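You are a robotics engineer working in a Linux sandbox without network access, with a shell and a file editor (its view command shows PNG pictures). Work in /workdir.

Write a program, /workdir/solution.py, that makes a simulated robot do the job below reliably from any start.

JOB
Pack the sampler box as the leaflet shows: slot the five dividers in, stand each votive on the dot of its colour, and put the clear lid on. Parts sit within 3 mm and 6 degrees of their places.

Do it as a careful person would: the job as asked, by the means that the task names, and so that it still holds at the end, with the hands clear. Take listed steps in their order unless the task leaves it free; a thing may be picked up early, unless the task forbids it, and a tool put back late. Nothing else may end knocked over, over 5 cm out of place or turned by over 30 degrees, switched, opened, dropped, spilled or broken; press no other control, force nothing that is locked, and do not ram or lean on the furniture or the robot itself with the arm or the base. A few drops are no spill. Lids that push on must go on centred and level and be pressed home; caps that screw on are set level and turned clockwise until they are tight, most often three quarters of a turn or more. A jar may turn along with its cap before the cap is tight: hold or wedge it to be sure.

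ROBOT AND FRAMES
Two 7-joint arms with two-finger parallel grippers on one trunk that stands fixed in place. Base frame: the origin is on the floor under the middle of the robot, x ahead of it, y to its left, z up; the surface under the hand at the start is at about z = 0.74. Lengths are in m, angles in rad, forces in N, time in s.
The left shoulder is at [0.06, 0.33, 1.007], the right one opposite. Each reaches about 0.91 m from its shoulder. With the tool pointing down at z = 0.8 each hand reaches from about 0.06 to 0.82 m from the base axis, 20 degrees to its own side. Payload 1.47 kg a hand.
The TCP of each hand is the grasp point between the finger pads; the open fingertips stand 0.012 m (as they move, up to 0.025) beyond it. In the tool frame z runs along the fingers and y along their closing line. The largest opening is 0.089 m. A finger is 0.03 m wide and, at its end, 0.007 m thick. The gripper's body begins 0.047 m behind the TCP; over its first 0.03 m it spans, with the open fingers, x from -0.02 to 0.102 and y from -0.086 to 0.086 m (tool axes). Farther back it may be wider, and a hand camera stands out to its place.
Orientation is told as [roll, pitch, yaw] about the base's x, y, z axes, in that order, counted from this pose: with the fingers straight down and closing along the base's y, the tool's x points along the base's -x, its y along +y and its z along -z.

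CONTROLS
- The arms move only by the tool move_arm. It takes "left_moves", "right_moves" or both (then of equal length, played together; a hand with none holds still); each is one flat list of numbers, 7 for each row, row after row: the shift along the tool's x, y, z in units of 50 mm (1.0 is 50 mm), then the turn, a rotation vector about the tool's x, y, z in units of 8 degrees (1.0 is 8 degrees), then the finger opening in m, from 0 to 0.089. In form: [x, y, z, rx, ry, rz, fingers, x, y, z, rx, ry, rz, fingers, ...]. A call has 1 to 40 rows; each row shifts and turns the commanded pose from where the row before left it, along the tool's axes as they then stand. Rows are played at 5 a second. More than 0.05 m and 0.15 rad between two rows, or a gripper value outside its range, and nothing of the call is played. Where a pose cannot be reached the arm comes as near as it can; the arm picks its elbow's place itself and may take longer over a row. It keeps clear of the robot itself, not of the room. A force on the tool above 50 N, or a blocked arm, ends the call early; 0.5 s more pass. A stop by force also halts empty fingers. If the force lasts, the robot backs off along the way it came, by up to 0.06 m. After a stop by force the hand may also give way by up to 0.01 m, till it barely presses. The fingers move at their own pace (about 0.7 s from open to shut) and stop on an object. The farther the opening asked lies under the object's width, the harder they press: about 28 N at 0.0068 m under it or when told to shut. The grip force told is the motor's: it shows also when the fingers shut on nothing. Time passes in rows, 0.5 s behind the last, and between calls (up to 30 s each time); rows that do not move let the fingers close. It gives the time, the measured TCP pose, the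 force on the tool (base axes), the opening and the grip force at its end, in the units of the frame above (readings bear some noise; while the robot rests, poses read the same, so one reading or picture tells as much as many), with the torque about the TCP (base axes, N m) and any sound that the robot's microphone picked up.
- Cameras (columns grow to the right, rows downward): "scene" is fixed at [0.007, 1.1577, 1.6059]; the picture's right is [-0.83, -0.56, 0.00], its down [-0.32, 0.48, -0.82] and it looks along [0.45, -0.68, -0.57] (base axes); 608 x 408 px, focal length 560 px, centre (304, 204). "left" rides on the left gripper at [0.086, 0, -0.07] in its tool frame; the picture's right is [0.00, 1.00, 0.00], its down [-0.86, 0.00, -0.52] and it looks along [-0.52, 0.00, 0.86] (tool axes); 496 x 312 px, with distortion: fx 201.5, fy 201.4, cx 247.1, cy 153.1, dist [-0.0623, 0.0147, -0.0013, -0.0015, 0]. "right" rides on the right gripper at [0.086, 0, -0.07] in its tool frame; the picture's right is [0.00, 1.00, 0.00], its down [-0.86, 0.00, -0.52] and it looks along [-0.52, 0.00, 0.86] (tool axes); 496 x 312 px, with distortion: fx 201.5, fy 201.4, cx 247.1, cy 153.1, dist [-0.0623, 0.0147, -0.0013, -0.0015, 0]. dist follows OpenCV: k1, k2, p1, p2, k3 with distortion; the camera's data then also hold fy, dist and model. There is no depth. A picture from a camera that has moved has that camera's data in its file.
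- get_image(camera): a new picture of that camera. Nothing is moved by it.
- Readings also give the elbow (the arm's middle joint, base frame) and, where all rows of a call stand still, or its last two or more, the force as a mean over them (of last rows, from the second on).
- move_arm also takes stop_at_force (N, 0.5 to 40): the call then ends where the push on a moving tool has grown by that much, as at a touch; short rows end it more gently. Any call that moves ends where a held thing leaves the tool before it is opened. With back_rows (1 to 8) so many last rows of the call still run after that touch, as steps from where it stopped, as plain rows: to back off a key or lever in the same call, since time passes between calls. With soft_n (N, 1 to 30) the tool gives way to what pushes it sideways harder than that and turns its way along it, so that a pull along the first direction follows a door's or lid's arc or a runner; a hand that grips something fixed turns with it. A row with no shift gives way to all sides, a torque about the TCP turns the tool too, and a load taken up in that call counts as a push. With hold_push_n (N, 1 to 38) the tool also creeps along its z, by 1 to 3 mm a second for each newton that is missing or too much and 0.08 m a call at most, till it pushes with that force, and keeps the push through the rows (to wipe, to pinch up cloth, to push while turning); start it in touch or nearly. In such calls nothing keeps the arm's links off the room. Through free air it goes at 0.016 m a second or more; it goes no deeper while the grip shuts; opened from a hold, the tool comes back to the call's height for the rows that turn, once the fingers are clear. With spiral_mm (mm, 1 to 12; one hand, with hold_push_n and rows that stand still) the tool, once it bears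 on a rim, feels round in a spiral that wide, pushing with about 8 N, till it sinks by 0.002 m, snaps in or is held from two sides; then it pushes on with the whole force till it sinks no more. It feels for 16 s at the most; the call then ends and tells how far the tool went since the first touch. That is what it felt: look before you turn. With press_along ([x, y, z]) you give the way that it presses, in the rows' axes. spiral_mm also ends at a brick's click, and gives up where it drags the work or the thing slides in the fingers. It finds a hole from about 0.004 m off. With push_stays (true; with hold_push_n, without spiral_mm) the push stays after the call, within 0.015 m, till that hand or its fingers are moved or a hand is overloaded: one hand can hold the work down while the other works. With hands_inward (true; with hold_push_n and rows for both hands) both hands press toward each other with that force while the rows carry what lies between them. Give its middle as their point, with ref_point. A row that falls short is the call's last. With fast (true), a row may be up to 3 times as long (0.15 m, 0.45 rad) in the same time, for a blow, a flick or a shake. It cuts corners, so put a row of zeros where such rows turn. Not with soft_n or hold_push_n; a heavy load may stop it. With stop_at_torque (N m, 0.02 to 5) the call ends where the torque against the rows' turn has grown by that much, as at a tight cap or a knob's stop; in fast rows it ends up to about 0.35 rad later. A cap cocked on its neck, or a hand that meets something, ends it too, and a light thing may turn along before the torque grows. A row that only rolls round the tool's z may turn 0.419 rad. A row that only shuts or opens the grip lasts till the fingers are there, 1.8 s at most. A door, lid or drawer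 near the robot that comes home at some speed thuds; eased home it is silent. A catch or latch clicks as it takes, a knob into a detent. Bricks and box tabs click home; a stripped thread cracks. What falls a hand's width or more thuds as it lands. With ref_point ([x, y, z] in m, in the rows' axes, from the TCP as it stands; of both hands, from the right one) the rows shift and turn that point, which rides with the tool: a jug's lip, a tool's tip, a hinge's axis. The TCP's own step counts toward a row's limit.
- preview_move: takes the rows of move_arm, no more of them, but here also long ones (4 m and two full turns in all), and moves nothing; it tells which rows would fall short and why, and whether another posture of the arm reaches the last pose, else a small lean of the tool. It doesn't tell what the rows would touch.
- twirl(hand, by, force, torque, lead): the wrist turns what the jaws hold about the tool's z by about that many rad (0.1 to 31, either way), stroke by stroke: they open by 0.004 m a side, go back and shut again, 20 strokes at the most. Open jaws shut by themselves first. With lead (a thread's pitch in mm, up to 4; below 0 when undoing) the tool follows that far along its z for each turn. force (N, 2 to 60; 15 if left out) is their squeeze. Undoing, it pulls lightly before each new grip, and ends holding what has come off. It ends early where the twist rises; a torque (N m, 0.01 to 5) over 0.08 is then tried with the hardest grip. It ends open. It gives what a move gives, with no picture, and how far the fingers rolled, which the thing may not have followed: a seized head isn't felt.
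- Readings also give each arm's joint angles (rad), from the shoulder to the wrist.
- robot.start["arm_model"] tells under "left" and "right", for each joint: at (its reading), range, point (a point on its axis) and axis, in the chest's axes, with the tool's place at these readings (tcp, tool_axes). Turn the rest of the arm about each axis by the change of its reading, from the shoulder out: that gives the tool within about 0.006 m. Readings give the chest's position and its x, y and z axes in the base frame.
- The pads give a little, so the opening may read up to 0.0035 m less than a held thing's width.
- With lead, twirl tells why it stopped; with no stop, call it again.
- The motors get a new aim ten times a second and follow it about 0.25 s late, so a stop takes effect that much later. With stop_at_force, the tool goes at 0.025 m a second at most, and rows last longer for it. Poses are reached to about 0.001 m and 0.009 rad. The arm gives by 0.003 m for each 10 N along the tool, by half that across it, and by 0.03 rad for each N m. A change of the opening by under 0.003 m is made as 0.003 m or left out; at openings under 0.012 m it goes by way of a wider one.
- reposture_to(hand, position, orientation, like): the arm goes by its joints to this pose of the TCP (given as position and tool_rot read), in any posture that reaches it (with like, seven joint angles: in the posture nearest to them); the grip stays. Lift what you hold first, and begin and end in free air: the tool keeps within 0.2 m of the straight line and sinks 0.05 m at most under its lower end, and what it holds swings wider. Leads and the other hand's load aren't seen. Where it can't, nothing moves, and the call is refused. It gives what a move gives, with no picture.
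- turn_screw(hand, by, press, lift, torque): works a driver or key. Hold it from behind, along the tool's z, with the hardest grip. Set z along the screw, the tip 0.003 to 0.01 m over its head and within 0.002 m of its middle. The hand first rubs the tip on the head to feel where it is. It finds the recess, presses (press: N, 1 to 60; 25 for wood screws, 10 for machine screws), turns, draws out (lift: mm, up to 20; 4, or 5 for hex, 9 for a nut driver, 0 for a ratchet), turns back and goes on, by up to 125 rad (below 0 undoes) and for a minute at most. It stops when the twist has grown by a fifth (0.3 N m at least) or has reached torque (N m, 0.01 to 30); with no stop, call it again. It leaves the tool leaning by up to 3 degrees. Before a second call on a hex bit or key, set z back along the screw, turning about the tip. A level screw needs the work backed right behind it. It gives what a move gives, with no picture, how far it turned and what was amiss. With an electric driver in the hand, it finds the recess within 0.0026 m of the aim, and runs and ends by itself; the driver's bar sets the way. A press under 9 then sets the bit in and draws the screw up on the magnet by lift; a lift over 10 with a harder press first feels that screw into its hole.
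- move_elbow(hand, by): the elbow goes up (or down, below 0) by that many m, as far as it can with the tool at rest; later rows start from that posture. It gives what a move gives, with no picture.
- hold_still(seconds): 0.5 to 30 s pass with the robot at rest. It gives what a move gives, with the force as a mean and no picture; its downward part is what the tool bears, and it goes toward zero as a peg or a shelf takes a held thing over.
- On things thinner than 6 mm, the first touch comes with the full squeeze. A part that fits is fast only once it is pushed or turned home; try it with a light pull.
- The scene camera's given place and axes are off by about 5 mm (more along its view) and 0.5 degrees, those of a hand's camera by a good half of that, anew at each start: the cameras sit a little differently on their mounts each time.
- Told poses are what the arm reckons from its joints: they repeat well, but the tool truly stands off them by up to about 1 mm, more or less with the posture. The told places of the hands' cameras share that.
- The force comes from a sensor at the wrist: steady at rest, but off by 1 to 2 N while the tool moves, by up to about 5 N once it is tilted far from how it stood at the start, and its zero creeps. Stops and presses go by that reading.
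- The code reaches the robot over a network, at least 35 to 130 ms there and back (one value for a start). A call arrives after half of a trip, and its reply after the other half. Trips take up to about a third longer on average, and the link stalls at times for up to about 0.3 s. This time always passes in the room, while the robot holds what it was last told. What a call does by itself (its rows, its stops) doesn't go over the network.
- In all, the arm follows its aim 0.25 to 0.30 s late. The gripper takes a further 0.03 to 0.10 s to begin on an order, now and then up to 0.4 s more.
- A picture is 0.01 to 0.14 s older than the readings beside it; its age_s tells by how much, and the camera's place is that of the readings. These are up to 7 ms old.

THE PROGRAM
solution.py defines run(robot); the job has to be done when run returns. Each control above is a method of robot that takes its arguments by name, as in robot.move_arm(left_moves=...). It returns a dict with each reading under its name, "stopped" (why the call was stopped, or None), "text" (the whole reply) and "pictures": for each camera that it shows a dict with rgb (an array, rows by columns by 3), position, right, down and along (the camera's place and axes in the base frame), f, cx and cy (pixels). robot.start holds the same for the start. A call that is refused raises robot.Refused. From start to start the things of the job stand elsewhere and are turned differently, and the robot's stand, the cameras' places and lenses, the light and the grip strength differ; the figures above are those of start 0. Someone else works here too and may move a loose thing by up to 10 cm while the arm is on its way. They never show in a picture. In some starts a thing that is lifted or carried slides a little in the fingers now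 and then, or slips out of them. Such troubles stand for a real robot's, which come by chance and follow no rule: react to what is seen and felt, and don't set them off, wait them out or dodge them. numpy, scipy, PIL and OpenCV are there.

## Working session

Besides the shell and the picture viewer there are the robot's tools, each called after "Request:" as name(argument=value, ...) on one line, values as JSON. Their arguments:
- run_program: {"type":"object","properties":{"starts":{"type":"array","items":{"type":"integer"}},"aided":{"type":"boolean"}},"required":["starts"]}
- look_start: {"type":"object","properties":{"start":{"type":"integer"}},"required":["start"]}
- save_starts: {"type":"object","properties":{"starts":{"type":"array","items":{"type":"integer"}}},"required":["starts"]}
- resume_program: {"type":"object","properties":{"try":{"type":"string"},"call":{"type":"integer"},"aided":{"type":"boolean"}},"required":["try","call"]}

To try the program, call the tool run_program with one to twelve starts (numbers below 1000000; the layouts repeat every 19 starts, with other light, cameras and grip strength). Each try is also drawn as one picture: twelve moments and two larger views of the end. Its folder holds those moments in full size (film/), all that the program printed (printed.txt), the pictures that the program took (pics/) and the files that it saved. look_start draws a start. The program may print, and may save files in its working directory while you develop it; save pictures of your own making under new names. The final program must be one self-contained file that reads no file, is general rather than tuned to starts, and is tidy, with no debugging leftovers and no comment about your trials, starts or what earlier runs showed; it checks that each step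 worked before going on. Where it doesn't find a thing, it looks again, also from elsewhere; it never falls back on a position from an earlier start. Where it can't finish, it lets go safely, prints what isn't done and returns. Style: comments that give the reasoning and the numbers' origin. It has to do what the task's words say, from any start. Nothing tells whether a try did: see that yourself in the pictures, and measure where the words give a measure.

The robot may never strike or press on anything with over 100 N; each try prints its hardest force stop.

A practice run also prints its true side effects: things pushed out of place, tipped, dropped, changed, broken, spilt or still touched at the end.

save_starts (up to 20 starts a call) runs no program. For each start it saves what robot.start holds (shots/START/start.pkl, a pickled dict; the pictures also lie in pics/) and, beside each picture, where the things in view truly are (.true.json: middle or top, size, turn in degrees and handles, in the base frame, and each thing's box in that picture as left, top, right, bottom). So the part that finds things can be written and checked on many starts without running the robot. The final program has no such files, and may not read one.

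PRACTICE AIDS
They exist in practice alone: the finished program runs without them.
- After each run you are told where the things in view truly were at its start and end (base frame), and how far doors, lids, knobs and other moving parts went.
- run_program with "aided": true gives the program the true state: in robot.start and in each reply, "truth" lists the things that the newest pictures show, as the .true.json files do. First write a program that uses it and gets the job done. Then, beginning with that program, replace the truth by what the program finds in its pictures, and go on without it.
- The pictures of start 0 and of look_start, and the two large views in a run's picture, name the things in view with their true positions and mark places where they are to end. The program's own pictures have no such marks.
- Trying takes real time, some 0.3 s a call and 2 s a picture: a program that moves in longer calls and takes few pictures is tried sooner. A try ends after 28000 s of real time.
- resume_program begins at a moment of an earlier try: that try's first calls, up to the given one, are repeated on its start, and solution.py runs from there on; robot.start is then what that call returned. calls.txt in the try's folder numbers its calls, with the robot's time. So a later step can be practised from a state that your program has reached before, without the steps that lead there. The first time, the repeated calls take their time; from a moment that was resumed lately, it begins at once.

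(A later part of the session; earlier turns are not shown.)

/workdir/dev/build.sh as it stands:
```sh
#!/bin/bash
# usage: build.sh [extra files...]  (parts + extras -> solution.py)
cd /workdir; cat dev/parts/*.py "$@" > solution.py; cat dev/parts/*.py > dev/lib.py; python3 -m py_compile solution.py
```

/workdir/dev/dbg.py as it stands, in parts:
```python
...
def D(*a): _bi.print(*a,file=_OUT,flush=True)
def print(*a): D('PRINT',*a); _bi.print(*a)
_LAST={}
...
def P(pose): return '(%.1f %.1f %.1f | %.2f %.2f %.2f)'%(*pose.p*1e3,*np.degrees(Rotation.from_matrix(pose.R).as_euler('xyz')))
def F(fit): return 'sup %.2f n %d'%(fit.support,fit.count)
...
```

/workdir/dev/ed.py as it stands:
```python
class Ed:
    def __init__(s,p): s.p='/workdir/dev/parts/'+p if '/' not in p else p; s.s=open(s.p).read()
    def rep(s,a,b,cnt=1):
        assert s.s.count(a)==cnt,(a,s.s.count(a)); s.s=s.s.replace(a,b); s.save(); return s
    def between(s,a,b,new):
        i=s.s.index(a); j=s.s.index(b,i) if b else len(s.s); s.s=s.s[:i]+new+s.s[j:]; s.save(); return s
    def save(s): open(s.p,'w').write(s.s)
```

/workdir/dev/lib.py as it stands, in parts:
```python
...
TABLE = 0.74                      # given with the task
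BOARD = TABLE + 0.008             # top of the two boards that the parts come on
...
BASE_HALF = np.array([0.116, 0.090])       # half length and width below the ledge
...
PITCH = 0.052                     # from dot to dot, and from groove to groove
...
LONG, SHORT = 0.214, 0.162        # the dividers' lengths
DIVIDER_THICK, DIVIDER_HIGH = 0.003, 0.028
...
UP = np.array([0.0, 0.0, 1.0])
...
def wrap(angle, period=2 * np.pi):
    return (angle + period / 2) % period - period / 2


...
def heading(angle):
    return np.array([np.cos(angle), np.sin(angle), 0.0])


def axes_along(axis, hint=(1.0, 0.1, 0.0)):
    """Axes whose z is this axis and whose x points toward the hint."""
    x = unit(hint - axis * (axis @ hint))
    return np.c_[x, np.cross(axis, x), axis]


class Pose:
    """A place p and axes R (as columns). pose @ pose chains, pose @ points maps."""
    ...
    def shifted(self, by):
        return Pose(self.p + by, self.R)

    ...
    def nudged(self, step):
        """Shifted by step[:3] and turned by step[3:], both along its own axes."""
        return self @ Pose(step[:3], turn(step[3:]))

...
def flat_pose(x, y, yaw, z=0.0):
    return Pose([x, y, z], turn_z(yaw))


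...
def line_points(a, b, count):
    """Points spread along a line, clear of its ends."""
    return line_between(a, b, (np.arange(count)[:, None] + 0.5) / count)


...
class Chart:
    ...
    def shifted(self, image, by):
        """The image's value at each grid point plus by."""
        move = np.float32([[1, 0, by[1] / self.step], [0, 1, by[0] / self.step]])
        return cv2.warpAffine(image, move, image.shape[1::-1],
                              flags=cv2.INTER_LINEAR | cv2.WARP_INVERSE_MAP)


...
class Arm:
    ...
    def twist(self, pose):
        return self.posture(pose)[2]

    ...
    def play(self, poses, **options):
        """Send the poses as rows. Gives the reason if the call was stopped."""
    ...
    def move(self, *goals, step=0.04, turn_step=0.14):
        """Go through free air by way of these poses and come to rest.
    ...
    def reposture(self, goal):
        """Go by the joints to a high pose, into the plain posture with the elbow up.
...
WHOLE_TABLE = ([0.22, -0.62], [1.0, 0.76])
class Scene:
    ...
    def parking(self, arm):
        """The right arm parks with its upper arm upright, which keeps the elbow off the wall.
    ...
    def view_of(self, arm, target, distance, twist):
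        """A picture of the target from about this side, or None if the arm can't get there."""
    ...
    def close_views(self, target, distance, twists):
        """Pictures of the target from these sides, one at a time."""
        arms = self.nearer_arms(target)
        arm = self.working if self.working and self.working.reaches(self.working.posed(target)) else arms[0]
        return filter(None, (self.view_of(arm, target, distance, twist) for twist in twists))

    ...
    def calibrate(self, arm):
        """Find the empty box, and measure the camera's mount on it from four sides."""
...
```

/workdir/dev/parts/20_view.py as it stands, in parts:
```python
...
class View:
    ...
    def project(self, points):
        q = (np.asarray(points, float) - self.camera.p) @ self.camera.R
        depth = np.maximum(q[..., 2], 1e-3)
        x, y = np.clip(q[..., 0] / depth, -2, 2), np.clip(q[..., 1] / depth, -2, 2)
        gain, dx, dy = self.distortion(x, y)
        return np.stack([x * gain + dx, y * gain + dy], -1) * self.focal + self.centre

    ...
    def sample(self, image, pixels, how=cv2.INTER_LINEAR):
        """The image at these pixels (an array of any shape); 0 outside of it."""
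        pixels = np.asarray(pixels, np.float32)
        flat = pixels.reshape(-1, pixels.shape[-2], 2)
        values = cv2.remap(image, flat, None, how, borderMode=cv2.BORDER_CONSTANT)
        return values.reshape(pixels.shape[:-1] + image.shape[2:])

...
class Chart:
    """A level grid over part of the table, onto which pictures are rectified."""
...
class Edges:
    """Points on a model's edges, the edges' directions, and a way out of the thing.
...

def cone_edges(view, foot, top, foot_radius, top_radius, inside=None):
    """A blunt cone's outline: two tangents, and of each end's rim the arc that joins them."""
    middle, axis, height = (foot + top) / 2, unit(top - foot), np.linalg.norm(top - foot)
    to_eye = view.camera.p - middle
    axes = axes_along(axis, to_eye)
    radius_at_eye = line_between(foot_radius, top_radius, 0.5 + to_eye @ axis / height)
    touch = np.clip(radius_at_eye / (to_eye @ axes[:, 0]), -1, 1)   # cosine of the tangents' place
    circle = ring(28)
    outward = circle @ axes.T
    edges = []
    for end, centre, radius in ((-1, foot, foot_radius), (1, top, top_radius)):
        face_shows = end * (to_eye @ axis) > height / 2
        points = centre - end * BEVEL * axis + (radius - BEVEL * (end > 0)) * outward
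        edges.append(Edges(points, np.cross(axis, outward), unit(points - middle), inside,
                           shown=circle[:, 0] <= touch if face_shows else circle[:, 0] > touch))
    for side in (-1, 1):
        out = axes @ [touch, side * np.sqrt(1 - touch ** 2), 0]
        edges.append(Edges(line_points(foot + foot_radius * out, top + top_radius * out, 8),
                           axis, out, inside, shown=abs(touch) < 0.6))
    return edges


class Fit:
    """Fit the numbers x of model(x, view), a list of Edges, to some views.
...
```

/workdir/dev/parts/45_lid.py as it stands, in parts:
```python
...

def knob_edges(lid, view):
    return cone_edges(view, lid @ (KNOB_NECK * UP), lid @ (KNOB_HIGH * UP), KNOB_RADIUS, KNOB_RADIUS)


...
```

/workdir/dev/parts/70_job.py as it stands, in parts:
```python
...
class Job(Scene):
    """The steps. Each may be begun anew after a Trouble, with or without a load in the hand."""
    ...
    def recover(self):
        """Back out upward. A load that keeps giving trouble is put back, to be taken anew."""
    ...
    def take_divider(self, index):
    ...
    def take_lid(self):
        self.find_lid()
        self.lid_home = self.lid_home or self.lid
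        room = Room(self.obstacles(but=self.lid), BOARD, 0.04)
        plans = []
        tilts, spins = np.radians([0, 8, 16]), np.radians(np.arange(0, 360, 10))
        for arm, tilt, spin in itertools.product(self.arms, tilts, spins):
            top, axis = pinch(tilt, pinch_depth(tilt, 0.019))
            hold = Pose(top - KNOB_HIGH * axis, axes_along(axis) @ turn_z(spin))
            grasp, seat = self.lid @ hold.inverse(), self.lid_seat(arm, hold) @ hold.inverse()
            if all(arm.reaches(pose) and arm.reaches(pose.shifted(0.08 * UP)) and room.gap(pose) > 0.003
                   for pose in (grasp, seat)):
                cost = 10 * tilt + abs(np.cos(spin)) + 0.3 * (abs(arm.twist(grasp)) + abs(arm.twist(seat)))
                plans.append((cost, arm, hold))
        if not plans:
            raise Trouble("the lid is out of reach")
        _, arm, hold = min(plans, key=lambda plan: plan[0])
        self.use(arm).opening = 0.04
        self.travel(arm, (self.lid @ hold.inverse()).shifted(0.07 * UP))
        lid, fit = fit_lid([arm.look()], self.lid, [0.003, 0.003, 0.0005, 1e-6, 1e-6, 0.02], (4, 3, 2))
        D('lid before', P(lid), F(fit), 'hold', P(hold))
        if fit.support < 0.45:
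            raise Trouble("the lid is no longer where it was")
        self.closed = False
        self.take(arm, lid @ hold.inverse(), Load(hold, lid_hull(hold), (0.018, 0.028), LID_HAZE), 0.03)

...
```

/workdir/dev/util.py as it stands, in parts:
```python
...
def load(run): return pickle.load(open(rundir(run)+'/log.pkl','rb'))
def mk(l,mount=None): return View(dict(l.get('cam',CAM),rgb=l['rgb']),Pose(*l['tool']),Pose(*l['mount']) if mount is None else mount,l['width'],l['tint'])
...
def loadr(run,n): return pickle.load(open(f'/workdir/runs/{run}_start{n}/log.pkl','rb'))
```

```bash
cd /workdir/dev; sed -i 's/tilts, spins = np.radians(\[0, 8, 16\])/tilts, spins = np.radians([0, 8, 16, 24])/' parts/70_job.py
cat > test_ddrop.py <<'E'


def _work(self):
    for arm in self.arms:
        arm.reposture(self.parking(arm))
    self.calibrate(self.right)
    rng=np.random.default_rng(int(abs(self.box.p[0]*self.box.p[1])*1e8))
    for index in (0,2,3):
        try:
            self.take_divider(index)
        except Trouble as t:
            D('trouble',t); self.recover(); continue
        arm=self.carrier
        at=arm.load.taken_at
        arm.move(arm.aim.shifted(UP*rng.uniform(0.0,0.03)))
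        way=heading(rng.uniform(0,6.28))*rng.uniform(0.002,0.012)
        arm.opening=0.02
        arm.play([arm.aim.shifted(way*k) for k in (0.3,1,2,2)])
        arm.load=None
        self.dividers=[]
        arm.move(arm.aim.shifted(0.05*UP))
        self.view_of(arm,[0.62,-0.27,TABLE],0.37,-1.57)
        across=wrap(arm.twist(at)+np.pi/2,np.pi)
        for v in self.close_views(at.p-0.02*UP,0.24,(across,across-np.sign(across)*2.2,-np.sign(across)*-1.57)):
            pass
        D('TRUTH',len(_LOG)-1,[(x['name'][0],x['centre'],x['yaw'],x['tilt']) for x in _LAST['r']['truth'] if 'divider' in x['name'] and (x['tilt']>2 or x['centre'][2]>0.763)])
    return None
Job.work=_work
E
./build.sh dev/dbg.py dev/test_ddrop.py
```

```text
(no output)
```

Request:
run_program(starts=[0,9,15,18], aided=true)

```text
start 0: the program ran to its end; ended at 117 s after 50 calls; force stops 0; side effects: none; picture: runs/028_start0/film.png
truly, at the start (base frame, m): sampler box middle [0.575, 0.094, 0.757], turned -83.0 degrees; long divider middle [0.619, -0.173, 0.762], turned -90.0 degrees; long divider middle [0.588, -0.173, 0.762], turned -90.0 degrees; short divider middle [0.557, -0.173, 0.762], turned -90.0 degrees; short divider middle [0.526, -0.173, 0.762], turned -90.0 degrees; short divider middle [0.495, -0.173, 0.762], turned -90.0 degrees; votive middle [0.577, 0.42, 0.773], turned -90.0 degrees; votive middle [0.644, 0.286, 0.773], turned -90.0 degrees; votive middle [0.51, 0.353, 0.773], turned -90.0 degrees; votive middle [0.644, 0.42, 0.773], turned -90.0 degrees; votive middle [0.742, 0.265, 0.773], turned -10.0 degrees; votive middle [0.577, 0.353, 0.773], turned -90.0 degrees; votive middle [0.806, 0.451, 0.765], turned 96.0 degrees;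 votive middle [0.51, 0.286, 0.773], turned -90.0 degrees; votive middle [0.644, 0.353, 0.773], turned -90.0 degrees; votive middle [0.51, 0.42, 0.773], turned -90.0 degrees
truly, at the end (base frame, m): sampler box middle [0.575, 0.094, 0.757], turned -83.0 degrees; long divider middle [0.619, -0.173, 0.762], turned -90.0 degrees; long divider middle [0.589, -0.173, 0.762], turned -90.0 degrees; short divider middle [0.557, -0.173, 0.762], turned -90.0 degrees; short divider middle [0.526, -0.173, 0.762], turned -90.0 degrees; short divider middle [0.495, -0.173, 0.762], turned -90.0 degrees; votive middle [0.577, 0.42, 0.773], turned -90.0 degrees; votive middle [0.644, 0.286, 0.773], turned -90.0 degrees; votive middle [0.51, 0.353, 0.773], turned -90.0 degrees; votive middle [0.644, 0.42, 0.773], turned -90.0 degrees; votive middle [0.742, 0.265, 0.773], turned -10.0 degrees; votive middle [0.577, 0.353, 0.773], turned -90.0 degrees; votive middle [0.806, 0.451, 0.765], turned 96.0 degrees; votive middle [0.51, 0.286, 0.773], turned -90.0 degrees; votive middle [0.644, 0.353, 0.773], turned -90.0 degrees; votive middle [0.51, 0.42, 0.773], turned -90.0 degrees
The box is packed and closed.

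start 9: the program ran to its end; ended at 193 s after 83 calls; force stops 0; side effects: none; picture: runs/028_start9/film.png
truly, at the start (base frame, m): sampler box middle [0.58, -0.055, 0.757], turned 163.0 degrees; long divider middle [0.62, -0.364, 0.762], turned -102.0 degrees; long divider middle [0.589, -0.358, 0.762], turned -102.0 degrees; short divider middle [0.559, -0.351, 0.762], turned -102.0 degrees; short divider middle [0.529, -0.345, 0.762], turned -102.0 degrees; short divider middle [0.498, -0.338, 0.762], turned -102.0 degrees; votive middle [0.577, 0.27, 0.773], turned -90.0 degrees; votive middle [0.697, 0.348, 0.765], turned 74.0 degrees; votive middle [0.51, 0.203, 0.773], turned -90.0 degrees; votive middle [0.644, 0.27, 0.773], turned -90.0 degrees; votive middle [0.711, 0.136, 0.773], turned -90.0 degrees; votive middle [0.577, 0.203, 0.773], turned -90.0 degrees; votive middle [0.858, 0.298, 0.765], turned 168.0 degrees; votive middle [0.51, 0.136, 0.773], turned -90.0 degrees; votive middle [0.644, 0.203, 0.773], turned -90.0 degrees; votive middle [0.51, 0.27, 0.773], turned -90.0 degrees
truly, at the end (base frame, m): sampler box middle [0.58, -0.055, 0.757], turned 163.0 degrees; long divider middle [0.62, -0.364, 0.762], turned -102.0 degrees; long divider middle [0.59, -0.358, 0.762], turned -102.0 degrees; short divider middle [0.559, -0.351, 0.762], turned -102.0 degrees; short divider middle [0.529, -0.345, 0.762], turned -102.0 degrees; short divider middle [0.499, -0.339, 0.762], turned -102.0 degrees; votive middle [0.577, 0.27, 0.773], turned -90.0 degrees; votive middle [0.697, 0.348, 0.765], turned 74.0 degrees; votive middle [0.51, 0.203, 0.773], turned -90.0 degrees; votive middle [0.644, 0.27, 0.773],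 turned -90.0 degrees; votive middle [0.711, 0.136, 0.773], turned -90.0 degrees; votive middle [0.577, 0.203, 0.773], turned -90.0 degrees; votive middle [0.858, 0.298, 0.765], turned 168.0 degrees; votive middle [0.51, 0.136, 0.773], turned -90.0 degrees; votive middle [0.644, 0.203, 0.773], turned -90.0 degrees; votive middle [0.51, 0.27, 0.773], turned -90.0 degrees
The box is packed and closed.

start 15: the program ran to its end; ended at 198 s after 83 calls; force stops 0; side effects: none; picture: runs/028_start15/film.png
truly, at the start (base frame, m): sampler box middle [0.552, -0.137, 0.757], turned 177.0 degrees; long divider middle [0.669, -0.423, 0.762], turned -90.0 degrees; long divider middle [0.638, -0.423, 0.762], turned -90.0 degrees; short divider middle [0.607, -0.423, 0.762], turned -90.0 degrees; short divider middle [0.576, -0.423, 0.762], turned -90.0 degrees; short divider middle [0.545, -0.423, 0.762], turned -90.0 degrees; votive middle [0.626, 0.17, 0.773], turned -90.0 degrees; votive middle [0.693, 0.036, 0.773], turned -90.0 degrees; votive middle [0.559, 0.103, 0.773], turned -90.0 degrees; votive middle [0.693, 0.17, 0.773], turned -90.0 degrees; votive middle [0.76, 0.057, 0.773], turned 54.0 degrees; votive middle [0.626, 0.103, 0.773], turned -90.0 degrees; votive middle [0.666, 0.29, 0.765], turned 32.0 degrees; votive middle [0.559, 0.036, 0.773], turned -90.0 degrees; votive middle [0.693, 0.103, 0.773], turned -90.0 degrees; votive middle [0.559, 0.17, 0.773], turned -90.0 degrees
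truly, at the end (base frame, m): sampler box middle [0.552, -0.137, 0.757], turned 177.0 degrees; long divider middle [0.67, -0.423, 0.762], turned -90.0 degrees; long divider middle [0.639, -0.423, 0.762], turned -90.0 degrees; short divider middle [0.608, -0.423, 0.762], turned -90.0 degrees; short divider middle [0.577, -0.423, 0.762], turned -90.0 degrees; short divider middle [0.545, -0.422, 0.762], turned -90.0 degrees; votive middle [0.626, 0.17, 0.773], turned -90.0 degrees; votive middle [0.693, 0.036, 0.773], turned -90.0 degrees; votive middle [0.559, 0.103, 0.773], turned -90.0 degrees; votive middle [0.693, 0.17, 0.773], turned -90.0 degrees; votive middle [0.76, 0.057, 0.773], turned 54.0 degrees; votive middle [0.626, 0.103, 0.773], turned -90.0 degrees; votive middle [0.666, 0.29, 0.765], turned 32.0 degrees; votive middle [0.559, 0.036, 0.773], turned -90.0 degrees; votive middle [0.693, 0.103, 0.773], turned -90.0 degrees; votive middle [0.559, 0.17, 0.773], turned -90.0 degrees
The box is packed and closed.

start 18: the program ran to its end; ended at 181 s after 77 calls; force stops 0; side effects: none; picture: runs/028_start18/film.png
truly, at the start (base frame, m): sampler box middle [0.656, -0.057, 0.757], turned 174.0 degrees; long divider middle [0.669, -0.323, 0.762], turned -90.0 degrees; long divider middle [0.638, -0.323, 0.762], turned -90.0 degrees; short divider middle [0.607, -0.323, 0.762], turned -90.0 degrees; short divider middle [0.576, -0.323, 0.762], turned -90.0 degrees; short divider middle [0.545, -0.323, 0.762], turned -90.0 degrees; votive middle [0.626, 0.27, 0.773], turned -90.0 degrees; votive middle [0.693, 0.136, 0.773], turned -90.0 degrees; votive middle [0.559, 0.203, 0.773], turned -90.0 degrees; votive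 middle [0.693, 0.27, 0.773], turned -90.0 degrees; votive middle [0.856, 0.316, 0.765], turned 62.0 degrees; votive middle [0.626, 0.203, 0.773], turned -90.0 degrees; votive middle [0.788, 0.142, 0.773], turned -4.0 degrees; votive middle [0.559, 0.136, 0.773], turned -90.0 degrees; votive middle [0.693, 0.203, 0.773], turned -90.0 degrees; votive middle [0.559, 0.27, 0.773], turned -90.0 degrees
truly, at the end (base frame, m): sampler box middle [0.656, -0.057, 0.757], turned 174.0 degrees; long divider middle [0.67, -0.323, 0.762], turned -90.0 degrees; long divider middle [0.639, -0.323, 0.762], turned -90.0 degrees; short divider middle [0.608, -0.323, 0.762], turned -90.0 degrees; short divider middle [0.577, -0.323, 0.762], turned -90.0 degrees; short divider middle [0.546, -0.323, 0.762], turned -90.0 degrees; votive middle [0.626, 0.27, 0.773], turned -90.0 degrees; votive middle [0.693, 0.136, 0.773], turned -90.0 degrees; votive middle [0.559, 0.203, 0.773], turned -90.0 degrees; votive middle [0.693, 0.27, 0.773], turned -90.0 degrees; votive middle [0.856, 0.316, 0.765], turned 62.0 degrees; votive middle [0.626, 0.203, 0.773], turned -90.0 degrees; votive middle [0.788, 0.142, 0.773], turned -4.0 degrees; votive middle [0.559, 0.136, 0.773], turned -90.0 degrees; votive middle [0.693, 0.203, 0.773], turned -90.0 degrees; votive middle [0.559, 0.27, 0.773], turned -90.0 degrees
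The box is packed and closed.
```

```bash
cd /workdir/runs; grep -h 'TRUTH\|^trouble\|Error' 028_start*/dbg.txt | cut -c1-220
```

```text
TRUTH 11 [('l', [0.589, -0.173, 0.762], -90.0, 4)]
trouble the right arm: stopped in row 6 (right hand): the held thing left the tool; the commanded pose is now the measured one
trouble the divider is no longer where it was
TRUTH 12 []
TRUTH 20 []
TRUTH 28 [('s', [0.545, -0.422, 0.762], -90.0, 4)]
TRUTH 11 []
TRUTH 18 [('s', [0.546, -0.323, 0.762], -90.0, 5)]
TRUTH 25 []
TRUTH 12 []
TRUTH 20 [('s', [0.499, -0.338, 0.762], -102.0, 5)]
TRUTH 28 [('s', [0.499, -0.339, 0.762], -102.0, 4)]
```

```bash
cd /workdir/dev; ./r.sh <<'E'
from ed import Ed
e=Ed('20_view.py')
e.rep('''def cone_edges(view, foot''','''def rectangle_edges(pose, half, count, **kind):
    """The sides of a rectangle round the pose's origin, in its xy plane."""
    edges = []
    for axis, sign in itertools.product((0, 1), (-1, 1)):
        out, along = sign * np.eye(3)[axis], np.eye(3)[1 - axis]
        middle, span = out * half[axis], along * (half[1 - axis] - 0.004)
        edges.append(Edges(pose @ line_points(middle - span, middle + span, count),
                           pose.R @ along, pose.R @ out, **kind))
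    return edges


def cone_edges(view, foot''')
e=Ed('45_lid.py')
e.between('''    edges = []
    for axis, sign in itertools.product((0, 1), (-1, 1)):
        out, along = sign * np.eye(3)[axis], np.eye(3)[1 - axis]
        middle, span = out * BASE_HALF''','''def knob_edges''','''    return rectangle_edges(lid, BASE_HALF, 100, faint=True)


''')
e=Ed('30_box.py')
e.s=e.s.rstrip('\n')+'''


def face_hints(view, chart, z):
    """(pose, length) of the white strips at about height z that may be a fallen divider's face."""
    bright = view.sample(view.masks["bright"] * view.clear, view.project(chart.points(z))) > 0.5
    # Closing fills the notches; opening then takes away the tops of standing dividers.
    for how, size in ((cv2.MORPH_CLOSE, 0.006), (cv2.MORPH_OPEN, 0.014)):
        disc = cv2.getStructuringElement(cv2.MORPH_ELLIPSE, (round(size / chart.step) | 1,) * 2)
        bright = cv2.morphologyEx(np.uint8(bright), how, disc)
    labels, count = ndimage.label(bright)
    hints = []
    for xy in (chart.xy[labels == label + 1] for label in range(count)):
        spreads, axes = np.linalg.eigh(np.cov(xy.T))
        width, length = np.sqrt(12 * np.abs(spreads))         # as for a filled rectangle
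        if width < 2 * DIVIDER_HIGH and 0.6 * SHORT < length < 1.3 * LONG:
            hints.append((flat_pose(*xy.mean(0), np.arctan2(axes[1, 1], axes[0, 1]), z), length))
    return hints


def fit_fallen_divider(views, hints, length):
    """Fit a divider that lies or leans near these hints. The face toward its +y is the upper one."""
    def fitted(face):
        fit = Fit(views, lambda x, _: rectangle_edges(face.nudged(x), half, 14, brighter=True),
                  np.zeros(6), [0.01, 0.01, 0.02, 0.4, 0.05, 0.05], (9, 6, 4, 2.5, 2))
        return face.nudged(fit.x), fit

    # A strip that is partly hidden, or joined with a neighbour, still has one true end and side.
    half = (length / 2, DIVIDER_HIGH / 2)
    face, fit = max((fitted(pose.nudged([end * (seen - length) / 2, across, 0, roll, 0, 0]))
                     for pose, seen in hints for end in (-1, 1)
                     for across in (-0.008, 0.008) for roll in (-0.6, 0.0, 0.6)),
                    key=lambda pair: pair[1].support)

    def notched(side):
        """How much darker than the card round them the notches' places are in this half."""
        notches = [-PITCH, 0.0, PITCH] if length == LONG else [-PITCH / 2, PITCH / 2]
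        points = face @ np.array([line_points([x - 0.007, side * half[1] / 2, 0],
                                              [x + 0.007, side * half[1] / 2, 0], 20) for x in notches])
        blues = np.array([view.sample(view.rgb, view.project(points))[..., 2] for view in views])
        return np.sum(blues.max(2) - blues[..., 5:-5].min(2))

    top = max((-1, 1), key=notched) * (1 if length == LONG else -1)
    return face @ Pose([0.0, top * half[1], -DIVIDER_THICK / 2],
                       axes_along(np.array([0.0, top, 0.0]), (-top, 0.0, 0.0))), fit


'''
e.save()
E
./build.sh dev/dbg.py; ./r.sh <<'E'
from util import *
import time
L=loadr('027',104)
print([(i,L[i]['tag'][8:20]) for i in range(28,44)])
for i in (28,29,30,31,32,35,38,41):
    v=mk(L[i]); h=face_hints(v,Chart(*WHOLE_TABLE,0.002),BOARD+0.012)
    print(i,[(np.round(p.p[:2]*1e3).tolist(),round(np.degrees(p.yaw)),round(l*1e3)) for p,l in h])
views=[mk(L[30]),mk(L[31])]
hs=[h for v in views for h in face_hints(v,Chart([.4,-.55],[.75,-.2],0.002),BOARD+0.012)]
for length in (LONG,SHORT):
    t=time.time(); p,f=fit_fallen_divider(views,hs,length); print(P(p),F(f),np.round(p@[0,0,-0.014],4),np.round(p.R[:,1],2),np.round(p.R[:,2],2),round(time.time()-t,1))
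E
```

```text
[(28, '<genexpr>/wi'), (29, '<genexpr>/wi'), (30, '<genexpr>/<g'), (31, '<genexpr>/<g'), (32, '<genexpr>/wi'), (33, '<genexpr>/<g'), (34, '<genexpr>/<g'), (35, '<genexpr>/wi'), (36, '<genexpr>/<g'), (37, '<genexpr>/<g'), (38, '<genexpr>/wi'), (39, '<genexpr>/<g'), (40, '<genexpr>/<g'), (41, '<genexpr>/wi'), (42, '<genexpr>/<g'), (43, '<genexpr>/<g')]
28 [([472.0, -136.0], 154, 144), ([592.0, -300.0], 82, 102)]
29 [([580.0, -344.0], 79, 209)]
30 []
31 [([589.0, -308.0], 80, 122)]
32 [([577.0, -356.0], 79, 217), ([633.0, 50.0], 169, 149)]
35 [([265.0, -403.0], -151, 127), ([412.0, -389.0], 59, 107), ([580.0, -191.0], 160, 98), ([580.0, -354.0], 79, 214)]
38 [([327.0, -533.0], 48, 249), ([567.0, -411.0], 79, 102)]
41 [([462.0, 27.0], 79, 108), ([586.0, -322.0], 80, 155)]
(564.7 -350.0 761.1 | 91.59 0.19 -101.30) sup 0.96 n 108 [ 0.5784 -0.3527  0.7615] [-0.03  0.    1.  ] [-0.98  0.2  -0.03] 1.4
(598.2 -329.7 757.8 | 86.94 -3.30 79.31) sup 0.81 n 91 [ 0.5845 -0.3271  0.7571] [-0.06 -0.05  1.  ] [ 0.98 -0.19  0.05] 1.4
```

```bash
cd /workdir/dev; wc -l parts/*; cat build.sh final.sh; cat parts/10_head.py parts/20_view.py
```

```text
   223 parts/10_head.py
   241 parts/20_view.py
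   208 parts/30_box.py
   168 parts/40_votive.py
   129 parts/45_lid.py
   250 parts/50_arm.py
   329 parts/60_scene.py
   540 parts/70_job.py
  2088 total
#!/bin/bash
# usage: build.sh [extra files...]  (parts + extras -> solution.py)
cd /workdir; cat dev/parts/*.py "$@" > solution.py; cat dev/parts/*.py > dev/lib.py; python3 -m py_compile solution.py
#!/bin/bash
# the parts without their debug lines -> solution.py
cd /workdir; cat dev/parts/*.py | grep -v '^ *D(' > solution.py; python3 -m py_compile solution.py; python3 dev/unused.py solution.py
"""Pack the votive sampler: five dividers, twelve votives, the clear lid.

Everything is found with the two hand cameras. A rough place comes from colours or
bright lines; a model of the thing's edges is then fitted to the pictures. Before a
part is set in, one picture shows both the part in the fingers and the box, so that
the errors of the arm and of the camera's mount cancel. Every step is looked at
afterwards, and the next step is chosen from what is seen.

Lengths are in m and angles in rad, in the base frame unless a comment says otherwise.
"""
import collections
import contextlib
import copy
import itertools

import cv2
import numpy as np
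from scipy import ndimage
from scipy.spatial.transform import Rotation

# ---------------------------------------------------------------- the things' sizes
# All of these were measured in rectified close-up pictures of the parts.
TABLE = 0.74                      # given with the task
BOARD = TABLE + 0.008             # top of the two boards that the parts come on
FLOOR = TABLE + 0.007             # the box's floor, which bears the dots
LEDGE = TABLE + 0.020             # the step round the box on which the lid rests
RIM = TABLE + 0.0348              # top of the box's walls
BASE_HALF = np.array([0.116, 0.090])       # half length and width below the ledge
RIM_HALF = np.array([0.1121, 0.0861])      # and above it
PITCH = 0.052                     # from dot to dot, and from groove to groove
DOT_RADIUS = 0.014
# The leaflet's rows, in its order. The pattern is the same after half a turn.
PATTERN = (("blue", "green", "yellow", "red"),
           ("purple", "white", "white", "purple"),
           ("red", "yellow", "green", "blue"))
CELLS = [(np.array([(i - 1.5) * PITCH, (j - 1) * PITCH]), colour)
         for j, row in enumerate(PATTERN) for i, colour in enumerate(row)]
LONG, SHORT = 0.214, 0.162        # the dividers' lengths
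DIVIDER_THICK, DIVIDER_HIGH = 0.003, 0.028
# Middle, direction and length of each divider in the box. The long ones are notched
# from above and the short ones from below, so the long ones go in first.
SLOTS = ([(np.array([0.0, y]), 0.0, LONG) for y in (-PITCH / 2, PITCH / 2)]
         + [(np.array([x, 0.0]), np.pi / 2, SHORT) for x in (-PITCH, 0.0, PITCH)])
VOTIVE_RADIUS, VOTIVE_HIGH, WICK = 0.019, 0.050, 0.007
FOOT_RADIUS, BEVEL = 0.018, 0.0007         # a votive tapers, and its rims are eased
LID_HIGH = 0.0495                 # the lid is as long and as wide as the box's base
LID_HAZE = 0.25                   # the share of white that it adds to what is seen through it
KNOB_RADIUS, KNOB_NECK, KNOB_HIGH = 0.012, 0.013, 0.0245     # the head sits on a neck
HEAD_HEIGHT = (KNOB_NECK + KNOB_HIGH) / 2
LEAFLET_WIDE, LEAFLET_HIGH, LEAFLET_SLOPE = 0.42, 0.297, np.radians(56)

UP = np.array([0.0, 0.0, 1.0])
TOOL_DOWN = np.diag([-1.0, 1.0, -1.0])     # the tool's axes at roll = pitch = yaw = 0


class Trouble(Exception):
    """A step did not go as planned; the caller looks again and tries anew."""


class FellShort(Trouble):
    """The arm came only near to the pose that was asked."""


# ------------------------------------------------------------------------ geometry
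def unit(v):
    return v / np.maximum(np.linalg.norm(v, axis=-1, keepdims=True), 1e-12)


def wrap(angle, period=2 * np.pi):
    return (angle + period / 2) % period - period / 2


def turn(vector):
    return cv2.Rodrigues(np.array(vector, float))[0]


def turn_z(angle):
    return turn([0.0, 0.0, angle])


def turn_between(a, b):
    """The shortest turn that takes the unit vector a to b."""
    across = np.cross(a, b)
    return turn(unit(across) * np.arctan2(np.linalg.norm(across), a @ b))


def heading(angle):
    return np.array([np.cos(angle), np.sin(angle), 0.0])


def axes_along(axis, hint=(1.0, 0.1, 0.0)):
    """Axes whose z is this axis and whose x points toward the hint."""
    x = unit(hint - axis * (axis @ hint))
    return np.c_[x, np.cross(axis, x), axis]


class Pose:
    """A place p and axes R (as columns). pose @ pose chains, pose @ points maps."""

    def __init__(self, p=(0.0, 0.0, 0.0), R=np.eye(3)):
        self.p, self.R = np.array(p, float), np.array(R, float)

    def __matmul__(self, other):
        if isinstance(other, Pose):
            return Pose(self.p + self.R @ other.p, self.R @ other.R)
        return np.asarray(other, float) @ self.R.T + self.p

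    def inverse(self):
        return Pose(-self.R.T @ self.p, self.R.T)

    def shifted(self, by):
        return Pose(self.p + by, self.R)

    def at_height(self, z):
        return Pose([self.p[0], self.p[1], z], self.R)

    def nudged(self, step):
        """Shifted by step[:3] and turned by step[3:], both along its own axes."""
        return self @ Pose(step[:3], turn(step[3:]))

    def step_to(self, other):
        between = self.inverse() @ other
        return np.r_[between.p, Rotation.from_matrix(between.R).as_rotvec()]

    @property
    def yaw(self):
        return np.arctan2(self.R[1, 0], self.R[0, 0])


def flat_pose(x, y, yaw, z=0.0):
    return Pose([x, y, z], turn_z(yaw))


def line_between(a, b, share):
    return np.asarray(a, float) * (1 - share) + np.asarray(b, float) * share


def line_points(a, b, count):
    """Points spread along a line, clear of its ends."""
    return line_between(a, b, (np.arange(count)[:, None] + 0.5) / count)


def ring(count):
    angle = np.arange(count) * 2 * np.pi / count
    return np.c_[np.cos(angle), np.sin(angle), np.zeros(count)]


def block_corners(low, high):
    return np.array(list(itertools.product(*zip(low, high))))


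# --------------------------------------------------------------------- the gripper
WIDE_OPEN = 0.089
# Where a hand's camera is told to sit: the task's figures, with the further digit that
# the pictures' data give. Its true place is measured at the start.
TOLD_MOUNT = Pose([0.0863, 0.0, -0.0698], turn([0.0, np.radians(-31.15), 0.0]) @ turn_z(np.pi / 2))


def tip_reach(opening):
    """How far the fingertips stand beyond the TCP (felt on the table at these openings)."""
    return np.interp(opening, [0.0, 0.02, 0.036, 0.046, 0.06, 0.089],
                     [0.0245, 0.0256, 0.0248, 0.0237, 0.0211, 0.0125])


PADS = (tip_reach(2 * VOTIVE_RADIUS) - 0.009) * UP        # their middle is 9 mm behind the tips


def finger_blocks(opening):
    """Blocks (low and high corner, tool axes) round the fingers and their links.

    Felt against the table's edge: a finger is 7 mm thick for its last 6 mm only, then
    14 mm, and 40 mm above the tip its link runs outward at 45 degrees.
    """
    half, tip = opening / 2, tip_reach(opening)
    one_side = [([-0.015, half, tip - 0.006], [0.015, half + 0.007, tip]),
                ([-0.015, half, tip - 0.040], [0.015, half + 0.0142, tip - 0.006]),
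                ([-0.016, half, tip - 0.050], [0.016, half + 0.024, tip - 0.040]),
                ([-0.019, half, tip - 0.080], [0.019, half + 0.042, tip - 0.050])]
    other_side = [([lo[0], -hi[1], lo[2]], [hi[0], -lo[1], hi[2]]) for lo, hi in one_side]
    return np.array(one_side + other_side)


# The body's first 30 mm as the task gives them, with the camera's bar split off, then
# the housing and the wrist as the scene camera shows them, taken generously.
BODY_BLOCKS = np.array([([-0.020, -0.086, -0.080], [0.020, 0.086, -0.047]),
                        ([0.0, -0.020, -0.110], [0.104, 0.020, -0.047]),
                        ([-0.040, -0.060, -0.170], [0.060, 0.060, -0.075]),
                        ([-0.075, -0.050, -0.300], [0.050, 0.050, -0.115])])


def gripper_blocks(opening):
    return np.r_[finger_blocks(opening), BODY_BLOCKS]


def gripper_corners(opening):
    return np.concatenate([block_corners(*block) for block in gripper_blocks(opening)])


class Room:
    """Measures how far the gripper stays from a cloud of points and from a level floor."""

    PLENTY = 0.012

    def __init__(self, cloud, floor, opening):
        self.cloud, self.floor = cloud, floor
        self.blocks, self.corners = gripper_blocks(opening), gripper_corners(opening)
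        self.low, self.high = self.corners.min(0) - self.PLENTY, self.corners.max(0) + self.PLENTY

    def gap(self, tool):
        points = tool.inverse() @ self.cloud
        points = points[np.all((points > self.low) & (points < self.high), axis=1)][:, None]
        outside = np.maximum(np.maximum(self.blocks[:, 0] - points, points - self.blocks[:, 1]), 0)
        return min(np.linalg.norm(outside, axis=2).min(initial=self.PLENTY),
                   (tool @ self.corners)[:, 2].min() - self.floor)


def block_cloud(pose, low, high):
    """Points 6 mm apart on the top and the sides of a block."""
    ticks = [np.linspace(a, b, int((b - a) / 0.006) + 2) for a, b in zip(low, high)]
    grid = np.stack(np.meshgrid(*ticks), -1).reshape(-1, 3)
    return pose @ grid[np.any(grid[:, :2] == low[:2], axis=1) | np.any(grid == high, axis=1)]


# ------------------------------------------------------------------------ pictures
# Hue (degrees) and least saturation of each paint once the table is made grey. The
# pale boards reach hue 43 at saturation 0.47, and a blue wall reaches saturation 0.3.
PAINTS = {"red": (-18, 10, 0.45), "yellow": (41, 70, 0.50), "green": (72, 160, 0.28),
          "blue": (200, 238, 0.38), "purple": (250, 315, 0.24)}


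def camera_pose(picture):
    axes = np.array([picture["right"], picture["down"], picture["along"]], float).T
    return Pose(picture["position"], Rotation.from_matrix(axes).as_matrix())


class View:
    """One picture of a hand camera, with what is needed to measure in it.

    haze is the share of white that the clear lid adds to what is seen through it.
    """

    def __init__(self, picture, tool, mount, opening, tint, haze=0.0):
        self.rgb = np.asarray(picture["rgb"], np.float32)
        self.tool, self.camera = tool, tool @ mount
        self.focal = np.array([picture["f"], picture.get("fy", picture["f"])])
        self.centre = np.array([picture["cx"], picture["cy"]])
        self.dist = np.array(picture.get("dist", np.zeros(5)), float)
        self.size = np.array(self.rgb.shape[1::-1])
        self.clear = np.ones(self.rgb.shape[:2], np.float32)
        self.clear[-22:] = 0          # the gripper's housing shows along the lower edge
        self.clear = self.without([tool @ block_corners(*block) for block in finger_blocks(opening)]).clear
        balanced = cv2.GaussianBlur(self.rgb, (0, 0), 0.8) / np.float32(tint * 255)
        self.balanced = np.maximum(balanced - np.float32(haze), 0.01) / np.float32(1 - haze)
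        hue, self.saturation, self.value = cv2.split(
            cv2.cvtColor(self.balanced, cv2.COLOR_RGB2HSV))
        self.hue = (hue + 40) % 360 - 40
        # Where a thing's colour is known, deep shade and glare may take much of it away.
        self.masks, self.lax_masks = self.colour_masks(1.0), self.colour_masks(0.6)

    def without(self, hulls):
        """This view with the convex things with these corner points masked out."""
        hidden = np.zeros(self.clear.shape, np.uint8)
        for corners in hulls:
            if np.min((corners - self.camera.p) @ self.camera.R[:, 2]) > 0.005:
                outline = cv2.convexHull(np.round(self.project(corners)).astype(np.int32))
                cv2.fillConvexPoly(hidden, outline, 1)
        view = copy.copy(self)
        view.clear = self.clear * (1 - cv2.dilate(hidden, np.ones((5, 5), np.uint8)))
        return view

    def colour_masks(self, strictness):
        hue, saturation, value = self.hue, self.saturation, self.value / strictness ** 2
        masks = {name: (hue > low) & (hue < high) & (saturation > least * strictness) & (value > 0.2)
                 for name, (low, high, least) in PAINTS.items()}
        # White wax takes on some tan from the boards, so this mask is wide and holds
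        # the table as well: white things are told by their edges and their brightness.
        masks["white"] = (saturation < 0.24) & (value > 0.4)
        least = self.balanced.min(2)
        around = cv2.medianBlur(np.uint8(np.clip(least[::4, ::4], 0, 1) * 255), 31) / np.float32(255)
        masks["bright"] = masks["white"] & (least > 1.12 * cv2.resize(around, least.shape[::-1]))
        masks["brown"] = (hue > 6) & (hue < 31) & (saturation > 0.2)
        masks["brass"] = (hue > 33) & (hue < 60) & (saturation > 0.56)
        return {name: mask.astype(np.float32) for name, mask in masks.items()}

    def distortion(self, x, y):
        k1, k2, p1, p2, k3 = self.dist
        r2 = x * x + y * y
        return (1 + r2 * (k1 + r2 * (k2 + r2 * k3)),
                2 * p1 * x * y + p2 * (r2 + 2 * x * x), p1 * (r2 + 2 * y * y) + 2 * p2 * x * y)

    def project(self, points):
        q = (np.asarray(points, float) - self.camera.p) @ self.camera.R
        depth = np.maximum(q[..., 2], 1e-3)
        x, y = np.clip(q[..., 0] / depth, -2, 2), np.clip(q[..., 1] / depth, -2, 2)
        gain, dx, dy = self.distortion(x, y)
        return np.stack([x * gain + dx, y * gain + dy], -1) * self.focal + self.centre

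    def rays(self, pixels):
        seen = (np.asarray(pixels, float) - self.centre) / self.focal
        x, y = seen[..., 0], seen[..., 1]
        for _ in range(8):
            gain, dx, dy = self.distortion(x, y)
            x, y = (seen[..., 0] - dx) / gain, (seen[..., 1] - dy) / gain
        return unit(np.stack([x, y, np.ones_like(x)], -1) @ self.camera.R.T)

    def on_level(self, pixels, z):
        rays = self.rays(pixels)
        return self.camera.p + rays * ((z - self.camera.p[2]) / np.minimum(rays[..., 2:], -1e-3))

    def sample(self, image, pixels, how=cv2.INTER_LINEAR):
        """The image at these pixels (an array of any shape); 0 outside of it."""
        pixels = np.asarray(pixels, np.float32)
        flat = pixels.reshape(-1, pixels.shape[-2], 2)
        values = cv2.remap(image, flat, None, how, borderMode=cv2.BORDER_CONSTANT)
        return values.reshape(pixels.shape[:-1] + image.shape[2:])

    def sees(self, pixels):
        inside = np.all((pixels > 3) & (pixels < self.size - 4), axis=-1)
        return inside & (self.sample(self.clear, pixels) > 0.99)


class Chart:
    """A level grid over part of the table, onto which pictures are rectified."""

    def __init__(self, low, high, step):
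        self.low, self.step = np.array(low[:2], float), step
        self.xy = np.stack(np.meshgrid(np.arange(low[0], high[0], step),
                                       np.arange(low[1], high[1], step), indexing="ij"), -1)

    def points(self, z):
        return np.dstack([self.xy, np.full(self.xy.shape[:2], z)])

    def holds(self, point):
        """Whether a votive at this point would lie wholly on the chart."""
        return np.all((point[:2] > self.low + 0.03) & (point[:2] < self.xy[-1, -1] - 0.03))

    def shifted(self, image, by):
        """The image's value at each grid point plus by."""
        move = np.float32([[1, 0, by[1] / self.step], [0, 1, by[0] / self.step]])
        return cv2.warpAffine(image, move, image.shape[1::-1],
                              flags=cv2.INTER_LINEAR | cv2.WARP_INVERSE_MAP)


# -------------------------------------------------------------------- edge fitting
class Edges:
    """Points on a model's edges, the edges' directions, and a way out of the thing.

    inside names the mask that must hold just within the edge; with brighter, the
    inside must be the lighter side; shown leaves out points that are hidden. A faint
    edge is straight, brighter, and shows only in the mean of many points.
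    """

    def __init__(self, points, along, outward, inside=None, brighter=False, shown=True, faint=False):
        self.points = np.asarray(points, float)
        self.along = np.broadcast_to(along, self.points.shape)
        self.outward = np.broadcast_to(outward, self.points.shape)
        self.inside, self.brighter, self.shown, self.faint = inside, brighter or faint, shown, faint


def find_edges(view, edges, reach):
    """Search across each model point, up to reach pixels, for the strongest edge.

    Gives the pixels found, the normals, which points are in view and which were found.
    """
    pixels = view.project(edges.points)
    normal = unit(view.project(edges.points + 1e-4 * edges.along) - pixels)[:, ::-1] * [1, -1]
    outward = view.project(edges.points + 1e-4 * edges.outward) - pixels
    normal *= np.where(np.sum(normal * outward, 1) < 0, -1, 1)[:, None]
    step, pad = 0.25, 8
    offsets = np.arange(-round(reach / step) - pad, round(reach / step) + pad + 1) * step
    across = pixels[:, None] + offsets[:, None] * normal[:, None]
    slope = ndimage.gaussian_filter1d(view.sample(view.rgb, across, cv2.INTER_CUBIC),
                                      0.7 / step, axis=1, order=1) / step
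    # Blue tells white card from tan wood best.
    strength = -1.5 * slope[..., 2] if edges.brighter else np.linalg.norm(slope, axis=2)
    # Picture grain gives slopes of up to 3 grey levels a pixel.
    least, most = (1.2, 4) if edges.faint else (4, 40)
    if edges.faint:
        strength = ndimage.uniform_filter1d(np.clip(strength, -12, 12), 11, axis=0)
    peak = (strength >= np.roll(strength, 1, 1)) & (strength > np.roll(strength, -1, 1))
    peak &= np.abs(offsets) <= reach
    if edges.inside:
        within = view.sample(view.lax_masks[edges.inside], across - 2.5 * normal[:, None])
        peak &= within > 0.4
    # Of two edges the nearer wins, unless the other is much the stronger.
    merit = np.where(peak, np.minimum(strength, most) / (1 + (offsets / reach) ** 2), 0)
    best = np.clip(merit.argmax(1), 1, len(offsets) - 2)
    before, top, after = (strength[np.arange(len(best)), best + k] for k in (-1, 0, 1))
    fine = np.clip(0.5 * (before - after) / np.minimum(before - 2 * top + after, -1e-6), -1, 1)
    found = pixels + (offsets[best] + fine * step)[:, None] * normal
    in_view = view.sees(pixels) & edges.shown
    return found, normal, in_view, in_view & (merit.max(1) > 0) & (top > least) & view.sees(found)


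def rectangle_edges(pose, half, count, **kind):
    """The sides of a rectangle round the pose's origin, in its xy plane."""
    edges = []
    for axis, sign in itertools.product((0, 1), (-1, 1)):
        out, along = sign * np.eye(3)[axis], np.eye(3)[1 - axis]
        middle, span = out * half[axis], along * (half[1 - axis] - 0.004)
        edges.append(Edges(pose @ line_points(middle - span, middle + span, count),
                           pose.R @ along, pose.R @ out, **kind))
    return edges


def cone_edges(view, foot, top, foot_radius, top_radius, inside=None):
    """A blunt cone's outline: two tangents, and of each end's rim the arc that joins them."""
    middle, axis, height = (foot + top) / 2, unit(top - foot), np.linalg.norm(top - foot)
    to_eye = view.camera.p - middle
    axes = axes_along(axis, to_eye)
    radius_at_eye = line_between(foot_radius, top_radius, 0.5 + to_eye @ axis / height)
    touch = np.clip(radius_at_eye / (to_eye @ axes[:, 0]), -1, 1)   # cosine of the tangents' place
    circle = ring(28)
    outward = circle @ axes.T
    edges = []
    for end, centre, radius in ((-1, foot, foot_radius), (1, top, top_radius)):
        face_shows = end * (to_eye @ axis) > height / 2
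        points = centre - end * BEVEL * axis + (radius - BEVEL * (end > 0)) * outward
        edges.append(Edges(points, np.cross(axis, outward), unit(points - middle), inside,
                           shown=circle[:, 0] <= touch if face_shows else circle[:, 0] > touch))
    for side in (-1, 1):
        out = axes @ [touch, side * np.sqrt(1 - touch ** 2), 0]
        edges.append(Edges(line_points(foot + foot_radius * out, top + top_radius * out, 8),
                           axis, out, inside, shown=abs(touch) < 0.6))
    return edges


class Fit:
    """Fit the numbers x of model(x, view), a list of Edges, to some views.

    spread tells how far each number may lie from its first guess. Afterwards support
    is the share of the visible model points that lie on an edge, and count their number.
    """

    def __init__(self, views, model, guess, spread, reaches=(6, 4, 2.5, 2)):
        guess, spread = np.array(guess, float), np.array(spread, float)
        self.x = guess.copy()
        for reach in reaches:
            matches = [[np.concatenate(part) for part in
                        zip(*(find_edges(view, edges, reach) for edges in model(self.x, view)))]
                       for view in views]

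            def misfit(x):
                parts = []
                for view, (found, normal, _, good) in zip(views, matches):
                    points = np.concatenate([edges.points for edges in model(x, view)])
                    parts.append(np.sum((view.project(points) - found) * normal, 1)[good])
                return np.concatenate(parts)

            error = misfit(self.x)
            slopes = np.stack([(misfit(self.x + step) - error) / 1e-5
                               for step in 1e-5 * np.eye(len(guess))], 1)
            change = np.zeros(len(guess))
            for width in np.geomspace(reach, 0.2 * reach, 6):
                # Cauchy weights; an edge is good to about a third of a pixel.
                weight = 9 / (1 + ((error + slopes @ change) / width) ** 2) ** 2
                normal_matrix = slopes.T @ (slopes * weight[:, None]) + np.diag(spread ** -2)
                change = np.linalg.solve(normal_matrix, (guess - self.x) / spread ** 2
                                         - slopes.T @ (weight * error))
            self.x = self.x + change
        self.count = int(np.sum(np.abs(misfit(self.x)) < 0.8))
        self.support = self.count / max(sum(match[2].sum() for match in matches), 1)
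```

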